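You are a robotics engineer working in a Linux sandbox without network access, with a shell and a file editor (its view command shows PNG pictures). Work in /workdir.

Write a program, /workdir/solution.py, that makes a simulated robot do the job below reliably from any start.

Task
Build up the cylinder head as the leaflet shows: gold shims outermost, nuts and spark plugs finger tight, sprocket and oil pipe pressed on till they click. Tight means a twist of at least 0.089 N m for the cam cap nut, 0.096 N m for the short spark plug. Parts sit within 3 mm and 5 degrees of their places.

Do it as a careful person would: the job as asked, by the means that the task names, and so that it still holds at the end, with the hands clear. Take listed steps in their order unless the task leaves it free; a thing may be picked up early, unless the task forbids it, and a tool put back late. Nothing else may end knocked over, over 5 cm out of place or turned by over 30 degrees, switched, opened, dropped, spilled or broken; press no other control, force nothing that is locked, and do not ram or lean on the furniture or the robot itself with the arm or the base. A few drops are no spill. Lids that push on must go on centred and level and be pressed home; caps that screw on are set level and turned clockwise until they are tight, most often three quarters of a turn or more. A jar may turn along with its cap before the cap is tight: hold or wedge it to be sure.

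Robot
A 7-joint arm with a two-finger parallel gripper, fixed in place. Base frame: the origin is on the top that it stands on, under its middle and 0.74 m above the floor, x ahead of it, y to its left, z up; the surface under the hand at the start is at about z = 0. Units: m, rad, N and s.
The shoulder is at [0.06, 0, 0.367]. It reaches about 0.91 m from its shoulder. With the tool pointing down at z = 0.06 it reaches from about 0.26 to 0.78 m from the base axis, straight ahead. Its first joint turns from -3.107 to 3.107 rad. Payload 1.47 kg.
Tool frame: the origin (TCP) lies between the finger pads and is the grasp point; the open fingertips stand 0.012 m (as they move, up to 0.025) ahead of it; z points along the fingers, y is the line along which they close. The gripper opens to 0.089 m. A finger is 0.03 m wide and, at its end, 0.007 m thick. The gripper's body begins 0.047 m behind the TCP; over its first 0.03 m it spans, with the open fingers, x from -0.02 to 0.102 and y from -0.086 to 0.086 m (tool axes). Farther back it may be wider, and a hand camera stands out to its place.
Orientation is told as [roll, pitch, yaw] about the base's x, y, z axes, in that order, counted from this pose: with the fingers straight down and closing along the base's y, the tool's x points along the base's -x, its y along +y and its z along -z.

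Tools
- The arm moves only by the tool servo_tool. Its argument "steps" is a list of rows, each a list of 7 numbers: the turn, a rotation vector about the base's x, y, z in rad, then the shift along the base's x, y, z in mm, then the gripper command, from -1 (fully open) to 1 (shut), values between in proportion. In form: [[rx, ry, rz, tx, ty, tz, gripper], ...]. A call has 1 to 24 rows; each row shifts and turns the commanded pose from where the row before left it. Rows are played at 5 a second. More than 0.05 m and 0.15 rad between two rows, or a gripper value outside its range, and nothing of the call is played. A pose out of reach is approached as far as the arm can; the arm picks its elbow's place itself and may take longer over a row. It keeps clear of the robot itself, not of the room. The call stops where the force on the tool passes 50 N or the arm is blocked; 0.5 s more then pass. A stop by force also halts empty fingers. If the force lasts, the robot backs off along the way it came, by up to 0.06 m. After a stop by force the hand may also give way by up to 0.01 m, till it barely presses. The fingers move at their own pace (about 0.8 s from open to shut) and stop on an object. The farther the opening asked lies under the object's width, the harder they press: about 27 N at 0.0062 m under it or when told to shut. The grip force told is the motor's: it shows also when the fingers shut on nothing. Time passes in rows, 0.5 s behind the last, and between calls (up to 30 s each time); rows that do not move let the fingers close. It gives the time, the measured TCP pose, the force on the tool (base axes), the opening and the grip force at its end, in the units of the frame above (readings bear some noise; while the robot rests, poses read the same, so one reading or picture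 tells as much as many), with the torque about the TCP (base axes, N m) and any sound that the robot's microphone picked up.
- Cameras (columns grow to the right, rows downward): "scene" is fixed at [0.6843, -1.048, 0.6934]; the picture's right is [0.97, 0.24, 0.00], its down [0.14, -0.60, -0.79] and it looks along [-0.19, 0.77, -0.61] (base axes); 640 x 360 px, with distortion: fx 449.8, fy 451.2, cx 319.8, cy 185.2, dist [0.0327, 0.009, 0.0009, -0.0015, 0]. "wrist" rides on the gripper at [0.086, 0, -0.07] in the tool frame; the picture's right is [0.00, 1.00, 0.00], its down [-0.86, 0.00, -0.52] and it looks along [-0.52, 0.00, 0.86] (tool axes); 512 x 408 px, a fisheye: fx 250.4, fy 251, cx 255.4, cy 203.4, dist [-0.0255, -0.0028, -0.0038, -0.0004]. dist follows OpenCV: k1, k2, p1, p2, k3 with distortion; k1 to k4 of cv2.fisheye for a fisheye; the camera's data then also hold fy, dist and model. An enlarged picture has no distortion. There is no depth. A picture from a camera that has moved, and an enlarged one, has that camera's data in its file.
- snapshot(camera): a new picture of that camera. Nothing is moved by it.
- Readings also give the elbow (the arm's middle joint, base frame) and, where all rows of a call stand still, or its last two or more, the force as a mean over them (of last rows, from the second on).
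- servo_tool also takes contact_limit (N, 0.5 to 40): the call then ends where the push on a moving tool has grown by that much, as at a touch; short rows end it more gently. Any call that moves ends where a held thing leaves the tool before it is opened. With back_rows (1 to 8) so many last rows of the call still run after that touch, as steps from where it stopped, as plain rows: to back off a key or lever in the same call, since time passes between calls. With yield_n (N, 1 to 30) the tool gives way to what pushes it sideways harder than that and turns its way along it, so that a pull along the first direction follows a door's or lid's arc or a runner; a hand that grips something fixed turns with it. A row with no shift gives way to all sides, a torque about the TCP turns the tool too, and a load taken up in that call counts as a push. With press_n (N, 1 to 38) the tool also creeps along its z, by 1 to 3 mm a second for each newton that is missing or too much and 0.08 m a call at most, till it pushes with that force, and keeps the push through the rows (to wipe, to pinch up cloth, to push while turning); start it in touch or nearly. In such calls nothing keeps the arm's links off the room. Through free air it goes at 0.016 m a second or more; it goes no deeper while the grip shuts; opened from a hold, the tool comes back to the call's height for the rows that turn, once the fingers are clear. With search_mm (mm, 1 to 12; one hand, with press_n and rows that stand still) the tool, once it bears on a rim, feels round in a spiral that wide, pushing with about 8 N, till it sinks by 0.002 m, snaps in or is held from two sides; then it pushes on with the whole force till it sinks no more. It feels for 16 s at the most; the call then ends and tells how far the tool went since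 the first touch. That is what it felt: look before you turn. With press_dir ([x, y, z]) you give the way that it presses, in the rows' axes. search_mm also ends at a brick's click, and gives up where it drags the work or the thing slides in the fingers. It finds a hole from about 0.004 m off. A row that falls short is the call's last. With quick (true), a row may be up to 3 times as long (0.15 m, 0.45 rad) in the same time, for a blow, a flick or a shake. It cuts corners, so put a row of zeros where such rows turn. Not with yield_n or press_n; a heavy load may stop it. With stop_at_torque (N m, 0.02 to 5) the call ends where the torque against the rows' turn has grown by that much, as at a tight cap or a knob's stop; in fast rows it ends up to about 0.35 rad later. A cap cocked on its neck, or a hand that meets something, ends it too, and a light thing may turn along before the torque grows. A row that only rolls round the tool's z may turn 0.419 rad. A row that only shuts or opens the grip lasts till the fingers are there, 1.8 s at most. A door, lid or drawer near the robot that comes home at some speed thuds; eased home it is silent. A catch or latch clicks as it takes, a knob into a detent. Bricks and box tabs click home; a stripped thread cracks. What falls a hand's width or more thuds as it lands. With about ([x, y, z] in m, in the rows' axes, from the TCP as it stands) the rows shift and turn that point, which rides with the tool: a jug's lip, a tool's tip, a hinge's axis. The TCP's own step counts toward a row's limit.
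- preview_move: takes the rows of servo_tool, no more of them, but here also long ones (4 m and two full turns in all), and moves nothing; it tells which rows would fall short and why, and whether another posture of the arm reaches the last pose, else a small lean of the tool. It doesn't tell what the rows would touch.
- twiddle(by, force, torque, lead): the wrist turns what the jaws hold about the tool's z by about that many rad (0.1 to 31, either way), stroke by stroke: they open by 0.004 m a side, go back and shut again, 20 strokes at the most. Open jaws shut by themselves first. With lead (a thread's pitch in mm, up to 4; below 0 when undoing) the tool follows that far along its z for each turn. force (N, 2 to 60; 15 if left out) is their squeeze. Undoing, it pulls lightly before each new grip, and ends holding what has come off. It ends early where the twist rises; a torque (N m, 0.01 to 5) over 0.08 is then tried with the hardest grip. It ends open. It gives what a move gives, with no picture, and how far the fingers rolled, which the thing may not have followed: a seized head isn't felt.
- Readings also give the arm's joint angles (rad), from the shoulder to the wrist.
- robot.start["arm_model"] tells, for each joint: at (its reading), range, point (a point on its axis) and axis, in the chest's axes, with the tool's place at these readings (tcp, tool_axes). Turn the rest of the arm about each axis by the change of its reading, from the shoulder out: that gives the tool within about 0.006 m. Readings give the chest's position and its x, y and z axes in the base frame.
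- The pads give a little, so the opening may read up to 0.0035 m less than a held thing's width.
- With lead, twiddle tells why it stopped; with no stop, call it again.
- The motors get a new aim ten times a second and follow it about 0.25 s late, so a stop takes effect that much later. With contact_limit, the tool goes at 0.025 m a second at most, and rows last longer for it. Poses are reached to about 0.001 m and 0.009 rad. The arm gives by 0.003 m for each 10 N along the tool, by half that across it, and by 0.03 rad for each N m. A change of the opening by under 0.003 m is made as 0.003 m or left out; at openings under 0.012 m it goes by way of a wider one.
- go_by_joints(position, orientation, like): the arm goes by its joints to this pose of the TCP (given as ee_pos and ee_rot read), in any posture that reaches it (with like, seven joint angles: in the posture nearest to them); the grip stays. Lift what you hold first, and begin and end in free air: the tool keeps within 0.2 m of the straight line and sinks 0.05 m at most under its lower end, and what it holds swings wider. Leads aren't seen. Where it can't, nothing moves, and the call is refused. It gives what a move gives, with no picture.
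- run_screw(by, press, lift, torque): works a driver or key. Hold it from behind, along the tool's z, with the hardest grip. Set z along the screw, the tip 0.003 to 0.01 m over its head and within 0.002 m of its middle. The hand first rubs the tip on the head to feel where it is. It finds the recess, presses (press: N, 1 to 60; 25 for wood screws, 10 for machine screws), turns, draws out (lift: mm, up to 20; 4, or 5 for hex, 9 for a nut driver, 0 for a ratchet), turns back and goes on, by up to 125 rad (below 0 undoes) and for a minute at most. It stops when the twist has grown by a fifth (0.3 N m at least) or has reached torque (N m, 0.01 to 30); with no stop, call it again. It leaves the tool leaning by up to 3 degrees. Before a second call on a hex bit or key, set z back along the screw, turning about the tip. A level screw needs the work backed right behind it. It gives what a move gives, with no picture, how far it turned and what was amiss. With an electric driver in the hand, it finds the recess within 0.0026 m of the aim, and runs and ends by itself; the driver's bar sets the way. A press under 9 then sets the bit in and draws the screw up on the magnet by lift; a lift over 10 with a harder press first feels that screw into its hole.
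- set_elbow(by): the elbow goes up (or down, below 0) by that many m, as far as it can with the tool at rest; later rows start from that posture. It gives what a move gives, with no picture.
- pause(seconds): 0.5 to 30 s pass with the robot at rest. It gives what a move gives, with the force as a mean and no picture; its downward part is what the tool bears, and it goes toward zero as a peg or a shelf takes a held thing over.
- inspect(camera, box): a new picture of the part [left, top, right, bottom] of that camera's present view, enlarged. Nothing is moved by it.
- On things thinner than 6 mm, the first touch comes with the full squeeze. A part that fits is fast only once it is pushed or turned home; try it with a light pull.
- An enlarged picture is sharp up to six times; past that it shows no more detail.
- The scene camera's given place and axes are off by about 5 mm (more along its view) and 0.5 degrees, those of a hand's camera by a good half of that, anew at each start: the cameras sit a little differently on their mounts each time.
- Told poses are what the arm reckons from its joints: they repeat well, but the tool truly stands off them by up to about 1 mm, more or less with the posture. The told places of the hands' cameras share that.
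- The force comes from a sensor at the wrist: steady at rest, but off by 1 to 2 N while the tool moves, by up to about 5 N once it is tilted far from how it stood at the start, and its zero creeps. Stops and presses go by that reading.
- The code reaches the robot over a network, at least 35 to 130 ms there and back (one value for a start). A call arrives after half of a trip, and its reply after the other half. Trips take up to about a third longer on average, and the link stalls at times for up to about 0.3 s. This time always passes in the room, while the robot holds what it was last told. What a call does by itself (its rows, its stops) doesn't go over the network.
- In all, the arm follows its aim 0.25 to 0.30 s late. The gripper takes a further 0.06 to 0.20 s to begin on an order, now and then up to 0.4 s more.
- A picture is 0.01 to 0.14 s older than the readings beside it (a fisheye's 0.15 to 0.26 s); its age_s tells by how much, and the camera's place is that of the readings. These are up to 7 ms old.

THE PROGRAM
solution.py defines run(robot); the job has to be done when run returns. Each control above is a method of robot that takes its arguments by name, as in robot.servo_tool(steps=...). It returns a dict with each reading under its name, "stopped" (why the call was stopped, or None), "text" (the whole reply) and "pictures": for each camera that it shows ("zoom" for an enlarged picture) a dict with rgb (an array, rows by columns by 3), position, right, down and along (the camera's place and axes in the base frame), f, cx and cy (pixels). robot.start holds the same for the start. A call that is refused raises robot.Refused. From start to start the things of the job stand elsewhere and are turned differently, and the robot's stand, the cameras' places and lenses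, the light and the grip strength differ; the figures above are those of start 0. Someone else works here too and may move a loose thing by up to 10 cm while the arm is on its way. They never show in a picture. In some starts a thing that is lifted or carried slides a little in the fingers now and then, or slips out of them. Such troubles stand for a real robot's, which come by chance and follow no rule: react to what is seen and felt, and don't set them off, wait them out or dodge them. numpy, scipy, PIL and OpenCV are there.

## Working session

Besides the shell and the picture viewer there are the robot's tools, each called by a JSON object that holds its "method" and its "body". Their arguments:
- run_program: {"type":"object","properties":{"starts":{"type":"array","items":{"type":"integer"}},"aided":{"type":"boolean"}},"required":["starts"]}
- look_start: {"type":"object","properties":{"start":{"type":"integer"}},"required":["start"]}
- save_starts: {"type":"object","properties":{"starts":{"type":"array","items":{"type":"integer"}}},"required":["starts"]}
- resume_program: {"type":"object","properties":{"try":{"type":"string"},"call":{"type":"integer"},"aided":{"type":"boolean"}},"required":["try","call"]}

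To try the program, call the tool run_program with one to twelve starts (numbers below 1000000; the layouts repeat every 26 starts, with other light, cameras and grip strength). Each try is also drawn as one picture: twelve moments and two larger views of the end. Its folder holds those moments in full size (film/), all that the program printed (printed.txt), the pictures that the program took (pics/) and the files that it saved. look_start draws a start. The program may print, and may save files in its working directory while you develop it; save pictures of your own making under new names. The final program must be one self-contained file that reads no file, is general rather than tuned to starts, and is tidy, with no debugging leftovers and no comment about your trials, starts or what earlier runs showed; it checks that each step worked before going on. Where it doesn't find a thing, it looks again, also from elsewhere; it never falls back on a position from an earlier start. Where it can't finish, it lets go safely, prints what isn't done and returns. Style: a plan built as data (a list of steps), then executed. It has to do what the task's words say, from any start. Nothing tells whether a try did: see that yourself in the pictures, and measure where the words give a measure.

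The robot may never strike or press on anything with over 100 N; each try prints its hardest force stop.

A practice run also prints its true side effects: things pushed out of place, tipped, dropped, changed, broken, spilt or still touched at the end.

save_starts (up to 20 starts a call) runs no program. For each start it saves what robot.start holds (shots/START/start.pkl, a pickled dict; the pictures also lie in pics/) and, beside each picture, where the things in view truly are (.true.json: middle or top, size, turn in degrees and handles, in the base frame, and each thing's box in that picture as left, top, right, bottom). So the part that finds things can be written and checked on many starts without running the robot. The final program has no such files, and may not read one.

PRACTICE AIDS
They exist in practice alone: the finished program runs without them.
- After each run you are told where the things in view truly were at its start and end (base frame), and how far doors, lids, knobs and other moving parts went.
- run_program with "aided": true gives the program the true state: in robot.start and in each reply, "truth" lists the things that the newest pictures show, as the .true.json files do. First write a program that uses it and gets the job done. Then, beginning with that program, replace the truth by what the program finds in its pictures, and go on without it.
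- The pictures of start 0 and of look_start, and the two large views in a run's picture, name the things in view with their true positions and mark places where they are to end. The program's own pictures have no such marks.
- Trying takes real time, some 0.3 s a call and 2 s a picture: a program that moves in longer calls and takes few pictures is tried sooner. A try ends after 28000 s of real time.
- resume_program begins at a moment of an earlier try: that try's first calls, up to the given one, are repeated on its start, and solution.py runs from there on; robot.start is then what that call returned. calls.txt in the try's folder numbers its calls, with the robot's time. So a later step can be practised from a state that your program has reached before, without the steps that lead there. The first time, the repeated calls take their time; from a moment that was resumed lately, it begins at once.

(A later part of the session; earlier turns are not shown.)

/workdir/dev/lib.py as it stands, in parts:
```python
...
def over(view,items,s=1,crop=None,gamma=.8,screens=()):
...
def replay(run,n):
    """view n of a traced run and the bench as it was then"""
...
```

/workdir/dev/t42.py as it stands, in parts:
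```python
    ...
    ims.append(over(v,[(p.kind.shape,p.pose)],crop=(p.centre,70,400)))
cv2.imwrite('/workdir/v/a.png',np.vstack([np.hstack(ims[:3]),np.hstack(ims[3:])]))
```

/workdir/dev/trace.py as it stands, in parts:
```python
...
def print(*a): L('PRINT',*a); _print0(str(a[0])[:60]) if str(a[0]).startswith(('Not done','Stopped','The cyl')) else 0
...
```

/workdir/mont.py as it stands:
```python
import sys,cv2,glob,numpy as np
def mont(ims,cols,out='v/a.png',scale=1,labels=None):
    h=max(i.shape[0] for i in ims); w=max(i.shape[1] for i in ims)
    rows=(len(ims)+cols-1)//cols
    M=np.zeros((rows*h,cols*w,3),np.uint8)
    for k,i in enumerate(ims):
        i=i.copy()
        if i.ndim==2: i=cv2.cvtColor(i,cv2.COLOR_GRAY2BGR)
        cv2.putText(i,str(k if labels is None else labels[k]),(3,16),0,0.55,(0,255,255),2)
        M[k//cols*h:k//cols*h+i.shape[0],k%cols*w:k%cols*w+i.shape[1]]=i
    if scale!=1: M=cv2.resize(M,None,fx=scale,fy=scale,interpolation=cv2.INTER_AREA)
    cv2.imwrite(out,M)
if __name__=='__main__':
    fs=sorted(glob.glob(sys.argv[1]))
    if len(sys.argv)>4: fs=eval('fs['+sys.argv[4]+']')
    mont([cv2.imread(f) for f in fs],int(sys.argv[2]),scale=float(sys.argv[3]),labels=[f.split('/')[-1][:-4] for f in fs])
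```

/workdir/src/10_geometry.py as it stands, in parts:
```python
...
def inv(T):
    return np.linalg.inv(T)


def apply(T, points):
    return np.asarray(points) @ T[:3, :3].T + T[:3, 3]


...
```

```bash
cd /workdir; for r in 0 13 4; do grep -A12 "PLAN nut.*seat" runs/021_start$r/log.txt | grep "push\|gauge" | cut -c1-110; done; ls runs/021_start13/ov | tail -75 | head -48 | tr '\n' ' '
```

```text
 506.3   push True gap 7.0 aside 0.7 F (0.2,0.2,0.4)
 515.2   gauge views 1 best 0.79 head 0.73 gap 5.6 aside 0.1  TRUE-est(0.4,0.5,0.9) t0
 545.9   push True gap 6.9 aside 0.7 F (0.1,-0.1,0.1)
 554.6   gauge views 1 best 0.96 head 0.58 gap 6.4 aside 0.1  TRUE-est(0.8,0.6,0.1) t0
 582.0   push True gap 7.5 aside 0.4 F (-0.6,0.1,0.1)
 590.8   gauge views 1 best 0.65 head 0.76 gap 5.8 aside 0.1  TRUE-est(0.5,0.3,0.7) t0
 651.1   push True gap 6.8 aside 0.4 F (0.3,0.4,-0.2)
 659.9   gauge views 1 best 0.76 head 0.65 gap 6.4 aside 0.1  TRUE-est(0.6,0.3,0.1) t0
 585.2   push True gap 7.5 aside 0.2 F (-0.6,-0.2,1.0)
 593.8   gauge views 1 best 0.97 head 0.87 gap 6.7 aside 0.0  TRUE-est(-0.4,-0.1,-0.2) t0
 677.9   push True gap 6.1 aside 0.7 F (0.2,-0.4,0.7)
 686.6   gauge views 1 best 0.92 head 0.87 gap -0.5 aside 0.3  TRUE-est(-0.6,-0.2,1.0) t180
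 710.5   push True gap 7.1 aside 0.3 F (-0.4,-0.4,0.8)
 719.1   gauge views 1 best 0.78 head 0.83 gap 6.6 aside 0.1  TRUE-est(-0.5,-0.3,-0.1) t0
 741.4   push True gap 6.6 aside 0.5 F (0.2,-0.0,-0.3)
 750.0   gauge views 1 best 0.87 head 0.78 gap 6.9 aside 0.0  TRUE-est(-0.3,-0.2,-0.4) t0
 483.5   push True gap 7.4 aside 0.6 F (-0.2,-0.0,0.4)
 491.8   gauge views 1 best 0.79 head 0.75 gap 6.8 aside 0.2  TRUE-est(-0.6,-0.4,-0.3) t0
 518.4   push True gap 7.4 aside 0.1 F (-0.3,-0.2,0.5)
 527.0   gauge views 1 best 0.79 head 0.76 gap 7.0 aside 0.2  TRUE-est(-0.6,-0.3,-0.5) t0
 549.3   push True gap 7.9 aside 0.5 F (0.7,-2.1,-1.6)
 558.1   gauge views 1 best 0.76 head 0.81 gap 7.0 aside 0.1  TRUE-est(-0.5,1.0,0.5) t0
 579.9   push True gap 7.8 aside 0.6 F (-0.2,-0.5,0.6)
 588.5   gauge views 1 best 0.72 head 0.77 gap 6.7 aside 0.0  TRUE-est(-0.6,1.0,-0.2) t0
117_seat.jpg 118_seat.jpg 119_gauge.jpg 120_examine.jpg 121_examine.jpg 122_track.jpg 123_grip.jpg 124_down.jpg 125_examine.jpg 126_examine.jpg 127_track.jpg 128_grip.jpg 129_stock.jpg 130_stock.jpg 131_examine.jpg 132_examine.jpg 133_track.jpg 134_grip.jpg 135_seat.jpg 136_seat.jpg 137_gauge.jpg 138_examine.jpg 139_examine.jpg 140_track.jpg 141_grip.jpg 142_seat.jpg 143_seat.jpg 144_gauge.jpg 145_examine.jpg 146_examine.jpg 147_track.jpg 148_grip.jpg 149_seat.jpg 150_seat.jpg 151_gauge.jpg 152_track.jpg 153_grip.jpg 154_seat.jpg 155_seat.jpg 156_gauge.jpg 157_track.jpg 158_stock.jpg 159_stock.jpg 160_stock.jpg 161_stock.jpg 162_stock.jpg 163_stock.jpg 164_stock.jpg 
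```

```bash
cd /workdir/dev; cat > t51.py <<'E'
from lib import *
ims=[]
for n in (125,126,127,128,131,132,133,134):
    v,b=replay('021_start13',n)
    p=min([q for q in b.parts if q.kind.name=='nut'],key=lambda q:np.linalg.norm(apply(inv(b.head),q.centre)[:2]-(-192,7)))
    ims.append(over(v,[],crop=(p.centre,14,400),gamma=.7))
cv2.imwrite('/workdir/v/a.png',np.vstack([np.hstack(ims[:4]),np.hstack(ims[4:])]))
E
python3 t51.py
```

```text
(no output)
```

View /workdir/v/a.png

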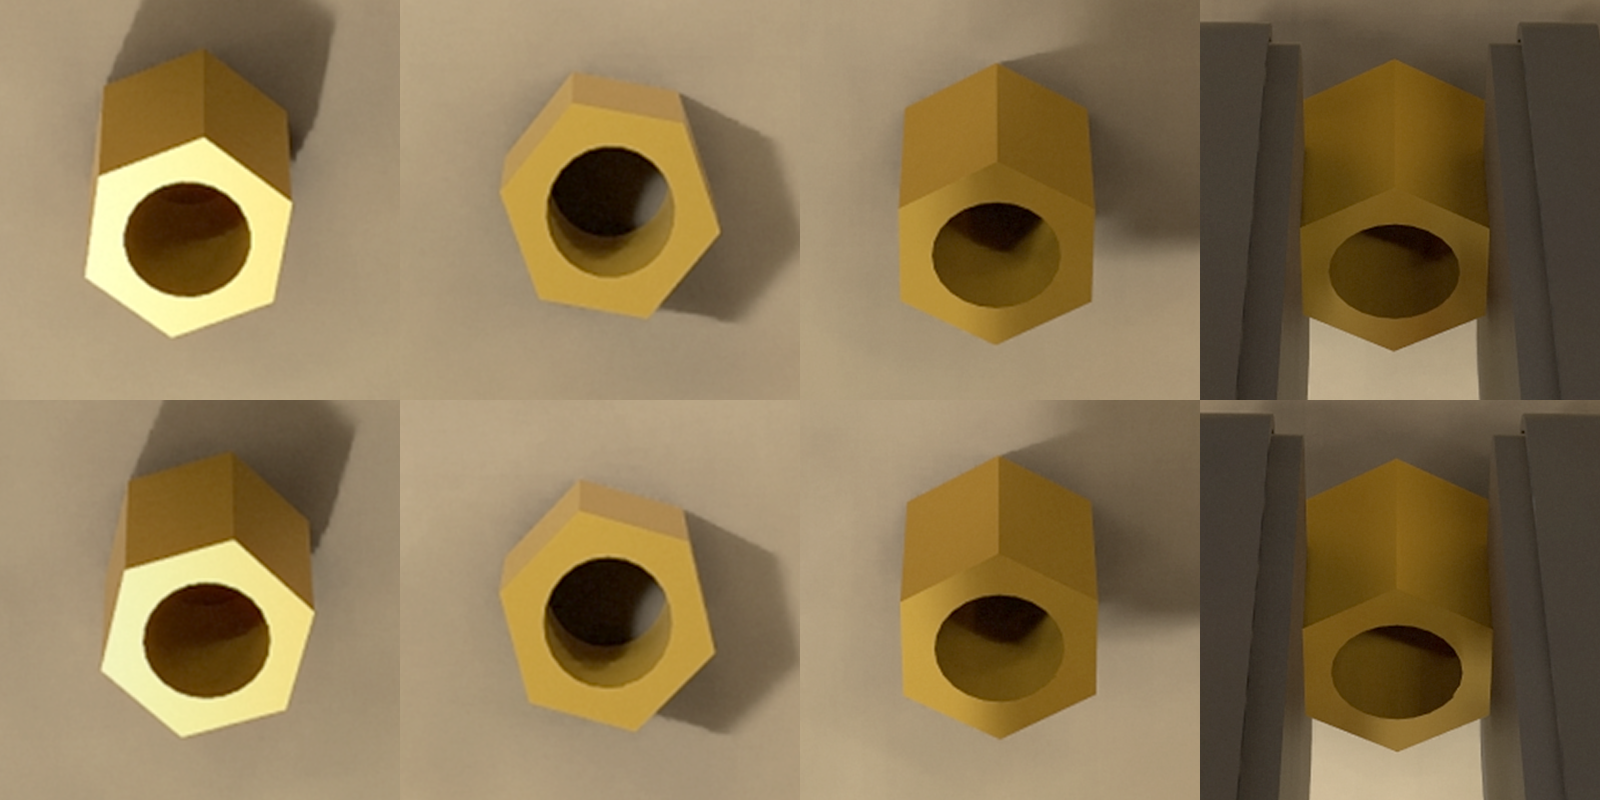

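```bash
cd /workdir; awk '($1>238 && $1<256)||($1>333 && $1<356)' runs/021_start4/joints.txt | cut -c1-70; ls runs/021_start4/ov | sed -n '40,85p' | tr '\n' ' '
```

```text
240.8 (533.3,71.5,88.8) 0.17 0.46 -0.02 2.21 0.02 0.46 -0.13 [0.2351, 
241.7 (534.9,70.9,88.8) 0.17 0.46 -0.02 2.21 0.02 0.46 -0.13 [0.2359, 
243.9 (534.2,71.2,48.7) 0.16 0.57 -0.01 2.19 0.03 0.37 -0.14 [0.2608, 
245.5 (534.8,70.7,51.0) 0.17 0.57 -0.02 2.19 0.02 0.38 -0.13 [0.2592, 
246.7 (534.8,70.8,50.9) 0.17 0.57 -0.02 2.19 0.02 0.38 -0.13 [0.2592, 
247.5 (534.7,71.7,88.1) 0.17 0.47 -0.02 2.21 0.02 0.46 -0.13 [0.2359, 
251.1 (534.7,166.6,88.6) 0.23 0.52 0.10 2.11 -0.10 0.52 -0.38 [0.2451,
252.0 (535.2,166.0,88.6) 0.23 0.52 0.10 2.11 -0.10 0.52 -0.38 [0.2451,
254.2 (535.3,166.2,48.5) 0.24 0.63 0.09 2.09 -0.12 0.43 -0.36 [0.267, 
255.4 (535.3,166.1,48.7) 0.24 0.63 0.09 2.09 -0.12 0.43 -0.36 [0.267, 
333.9 (530.9,117.9,89.3) 0.20 0.48 0.04 2.18 -0.04 0.49 0.02 [0.237, 0
334.8 (533.3,119.7,89.8) 0.20 0.48 0.04 2.17 -0.04 0.49 0.02 [0.2388, 
337.0 (533.2,119.8,49.3) 0.21 0.59 0.04 2.15 -0.05 0.39 0.02 [0.262, 0
338.4 (533.7,119.3,51.2) 0.21 0.59 0.04 2.15 -0.05 0.40 0.02 [0.2609, 
340.1 (533.5,119.4,51.1) 0.20 0.59 0.04 2.15 -0.05 0.40 0.02 [0.2609, 
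340.8 (531.5,119.8,89.0) 0.20 0.48 0.05 2.18 -0.04 0.48 0.02 [0.2381, 
343.1 (527.7,123.3,151.8) 0.21 0.42 -0.02 2.00 0.21 0.91 0.60 [0.2239,
346.4 (512.2,81.8,145.1) -0.02 0.26 0.18 2.32 -0.01 0.53 -0.89 [0.1859
347.4 (511.7,80.7,142.9) -0.01 0.27 0.17 2.31 -0.03 0.53 -0.87 [0.188,
350.4 (533.6,122.7,87.5) 0.12 0.50 0.13 2.16 -0.13 0.50 -0.70 [0.2431,
351.3 (534.3,123.5,88.4) 0.12 0.50 0.13 2.16 -0.13 0.50 -0.70 [0.243, 
353.5 (534.9,123.3,48.0) 0.13 0.60 0.11 2.13 -0.16 0.41 -0.68 [0.2669,
354.7 (535.0,123.3,48.0) 0.13 0.60 0.11 2.13 -0.16 0.41 -0.68 [0.2669,
355.9 (534.2,123.5,98.4) 0.11 0.47 0.14 2.16 -0.13 0.52 -0.70 [0.2371,
043_seat.jpg 044_seat.jpg 045_gauge.jpg 046_track.jpg 047_grip.jpg 048_seat.jpg 049_seat.jpg 050_gauge.jpg 051_track.jpg 052_track.jpg 053_grip.jpg 054_seat.jpg 055_seat.jpg 056_gauge.jpg 057_examine.jpg 058_examine.jpg 059_track.jpg 060_grip.jpg 061_seat.jpg 062_seat.jpg 063_seat.jpg 064_seat.jpg 065_gauge.jpg 066_gauge.jpg 067_track.jpg 068_examine.jpg 069_examine.jpg 070_track.jpg 071_grip.jpg 072_seat.jpg 073_seat.jpg 074_seat.jpg 075_gauge.jpg 076_track.jpg 077_grip.jpg 078_seat.jpg 079_seat.jpg 080_seat.jpg 081_seat.jpg 082_gauge.jpg 083_examine.jpg 084_examine.jpg 085_track.jpg 086_grip.jpg 087_seat.jpg 088_seat.jpg 
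```

```bash
cd /workdir; ls runs/021_start0/ov | head -24 | tr '\n' ' '; ls runs/021_start4/ov | sed -n '118,130p' | tr '\n' ' '; ls runs/021_start0/ov | grep track | tail -2
```

```text
004_stock.jpg 005_stock.jpg 006_stock.jpg 007_stock.jpg 008_stock.jpg 009_stock.jpg 010_stock.jpg 011_stock.jpg 012_stock.jpg 013_stock.jpg 014_stock.jpg 015_stock.jpg 016_stock.jpg 017_examine.jpg 018_examine.jpg 019_track.jpg 020_grip.jpg 021_seat.jpg 022_down.jpg 023_down.jpg 024_examine.jpg 025_examine.jpg 026_track.jpg 027_grip.jpg 121_examine.jpg 122_examine.jpg 123_track.jpg 124_grip.jpg 125_seat.jpg 126_seat.jpg 127_gauge.jpg 128_track.jpg 129_grip.jpg 130_seat.jpg 131_down.jpg 132_down.jpg 133_stock.jpg 137_track.jpg
142_track.jpg
```

```bash
cd /workdir; python3 - <<'E'
import cv2,numpy as np
f=['021_start0/ov/021_seat.jpg','021_start4/ov/130_seat.jpg','021_start0/ov/142_track.jpg','021_start0/ov/140_seat.jpg','021_start4/ov/066_gauge.jpg','021_start4/ov/059_track.jpg']
ims=[cv2.resize(cv2.imread('runs/'+x),(600,600)) for x in f]
cv2.imwrite('v/a.png',np.vstack([np.hstack(ims[:3]),np.hstack(ims[3:])]))
E
```

```text
(no output)
```

View /workdir/v/a.png

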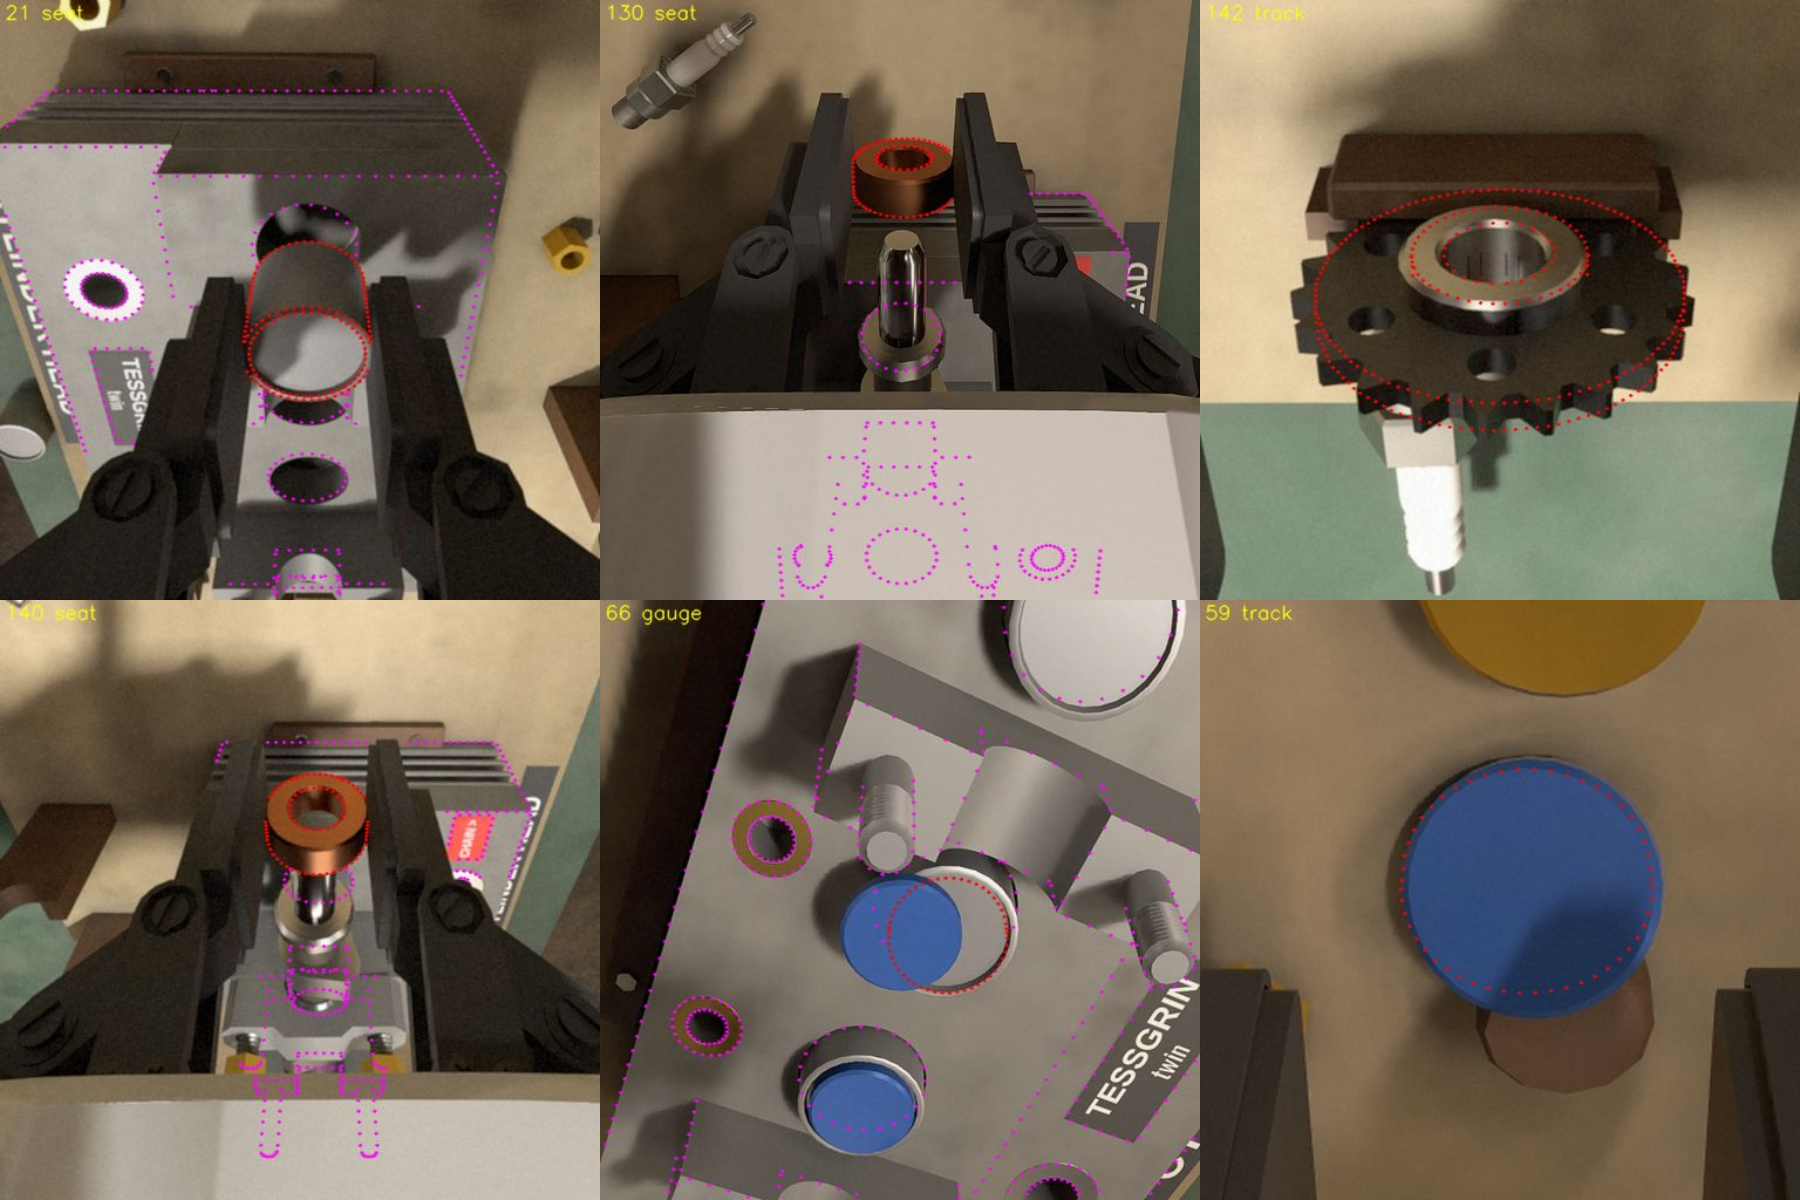

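```bash
cd /workdir; for r in 0 13 4 1; do echo $r; grep "seat 0\|set down" runs/021_start$r/log.txt | python3 -c "
import sys,re
for l in sys.stdin:
    m=re.search(r'(seat|down) ([\d.]+)/([\d.]+)',l)
    t=re.search(r' t(\d+)',l)
    if float(m[3])-float(m[2])>0.1 or (t and int(t[1])%90 in range(3,88)): print(l[:190].rstrip())
"; done; ls runs/021_start13/film | head -3; python3 - <<'E'
import cv2,numpy as np
f=['021_start13/ov/123_grip.jpg','021_start13/ov/124_down.jpg']
cv2.imwrite('/workdir/v/a.png',np.hstack([cv2.imread('/workdir/runs/'+x) for x in f]))
E
```

```text
0
 140.6   set down 0.69/0.84/0.77/0.67/0.84/0.81
 217.5   seat 0.56/0.77 slid (-0.3,-0.1,-0.9) dhand(-0.0,-0.0,-0.0) (-0.0,0.0,0.0) head 0.80 (-0.9,0.2,0.8) off (0.6,-0.9,27.1)  TRUE-est(1.2,-0.1,1.1) t0
 218.8   seat 0.58/0.77 slid (-0.2,-0.1,-0.9) dhand(-0.0,-0.0,-0.0) (-0.0,0.0,-0.0) head 0.79 (-0.7,-0.4,0.9) off (-0.2,0.1,17.5)  TRUE-est(0.7,0.5,0.6) t1
 274.2   seat 0.80/0.92 slid (0.8,-0.0,-1.0) dhand(-0.0,-0.0,-0.0) (-0.0,-0.0,-0.0) head 0.35 (0.1,-0.8,0.3) off (-0.3,0.6,14.8)  TRUE-est(-0.1,0.7,1.0) t1
 275.6   seat 0.48/0.90 slid (0.8,0.0,-0.9) dhand(0.8,0.0,-1.0) (-0.0,-3.1,-0.0) head 0.41 (-0.2,-0.4,0.5) off (-1.1,0.3,5.3)  TRUE-est(0.9,-0.3,-0.8) t1
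 276.9   seat 0.92/0.95 slid (0.7,0.0,-0.7) dhand(0.0,0.0,-0.0) (-0.0,-0.0,-0.0) head 0.47 (-0.4,-0.2,0.5) off (0.6,-0.7,5.2)  TRUE-est(1.5,0.5,-0.7) t4
 278.4   seat 0.92/0.95 slid (0.6,0.0,-0.6) dhand(0.0,0.0,-0.0) (-0.0,-0.0,0.0) head 0.40 (-0.1,-0.1,0.3) off (0.1,0.3,4.4)  TRUE-est(0.7,0.5,-0.7) t4
 301.0   seat 0.79/0.90 slid (0.7,-0.0,-0.9) dhand(-0.0,-0.0,-0.0) (-0.0,-0.0,-0.0) head 0.59 (-0.9,-0.2,1.0) off (1.4,0.4,14.5)  TRUE-est(0.3,-0.0,0.5) t1
 302.3   seat 0.64/0.78 slid (-0.2,-0.0,0.2) dhand(-0.0,-0.0,-0.0) (-0.0,-0.0,-0.0) head 0.70 (-0.7,-0.1,0.9) off (-0.1,0.2,4.4)  TRUE-est(0.6,0.1,0.7) t1
 325.7   seat 0.53/0.88 slid (0.1,-0.1,-0.3) dhand(-0.0,-0.0,-0.0) (0.0,-0.0,0.0) head 0.55 (-0.8,-1.1,1.1) off (0.0,0.0,4.7)  TRUE-est(0.7,0.4,0.1) t1
 409.7   set down 0.50/0.62/0.63/0.40/0.62/0.62
 467.0   seat 0.80/0.91 slid (1.0,0.0,-0.8) dhand(0.1,0.0,0.1) (0.0,-0.0,0.0) head 0.82 (-0.5,0.1,0.4) off (0.5,0.0,38.0)  TRUE-est(2.3,0.0,-0.8) t0
13
 333.2   seat 0.76/0.93 slid (-0.7,-0.1,1.0) dhand(-0.7,-0.1,1.0) (0.0,-3.5,0.0) head 0.82 (-0.5,0.1,0.6) off (1.8,0.3,14.2)  TRUE-est(-0.7,-1.2,1.3) t2
 334.4   seat 0.80/0.87 slid (0.8,-0.1,-0.8) dhand(-0.0,-0.0,-0.0) (0.0,-0.0,0.0) head 0.71 (0.1,-0.0,0.6) off (-0.6,-0.4,4.8)  TRUE-est(-0.9,-0.5,1.6) t4
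 379.6   seat 0.82/0.97 slid (0.8,-0.1,-0.7) dhand(0.0,0.0,-0.0) (0.0,-0.0,-0.0) head 0.80 (-0.4,0.1,0.5) off (-0.3,-0.3,4.7)  TRUE-est(-0.5,-0.0,-0.2) t0
 627.4   set down 0.33/0.97/0.57/0.29/0.97/0.97
4
 291.6   seat 0.40/0.71 slid (-0.6,0.0,-2.0) dhand(-0.6,0.0,-1.9) (-0.0,-17.2,-0.0) head 0.59 (0.0,0.0,-0.8) off (2.1,-0.5,18.5)  TRUE-est(-3.1,-2.1,2.4) t25
 293.3   seat 0.67/0.79 slid (0.1,0.1,-0.3) dhand(0.0,0.0,0.0) (-0.0,-0.0,0.0) head 0.82 (1.8,-1.5,-0.4) off (-1.8,1.1,4.3)  TRUE-est(-1.9,-1.3,3.1) t10
 294.5   seat 0.66/0.79 slid (-0.4,0.1,0.2) dhand(-0.3,0.1,0.2) (-0.0,-8.6,-0.0) head 0.80 (1.2,-1.3,-0.6) off (1.0,0.2,4.1)  TRUE-est(-2.1,-1.6,3.4) t11
 295.9   seat 0.61/0.82 slid (0.3,0.0,0.3) dhand(0.0,0.0,0.0) (-0.0,-0.0,-0.0) head 0.78 (1.6,-1.6,-0.4) off (-0.0,0.4,5.0)  TRUE-est(-1.4,-1.7,4.4) t8
1
00_0s.png
01_27s.png
02_97s.png
```

View /workdir/v/a.png

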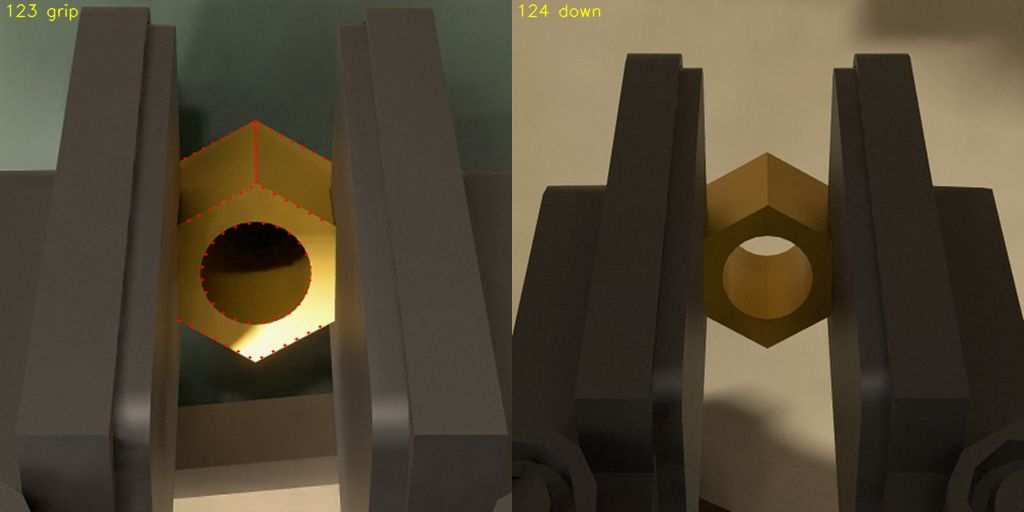

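```bash
cd /workdir; ls; wc -l src/*
```

```text
__pycache__
build.sh
dev
mont.py
pics
runs
shots
solution.py
src
start0
tab.py
v
  212 src/10_geometry.py
   63 src/20_models.py
  121 src/25_kinds.py
  237 src/30_vision.py
  224 src/40_hand.py
  110 src/45_find.py
   92 src/47_parts.py
  142 src/50_bench.py
  205 src/55_scout.py
  234 src/60_grasp.py
  222 src/70_fitter.py
 1862 total
```

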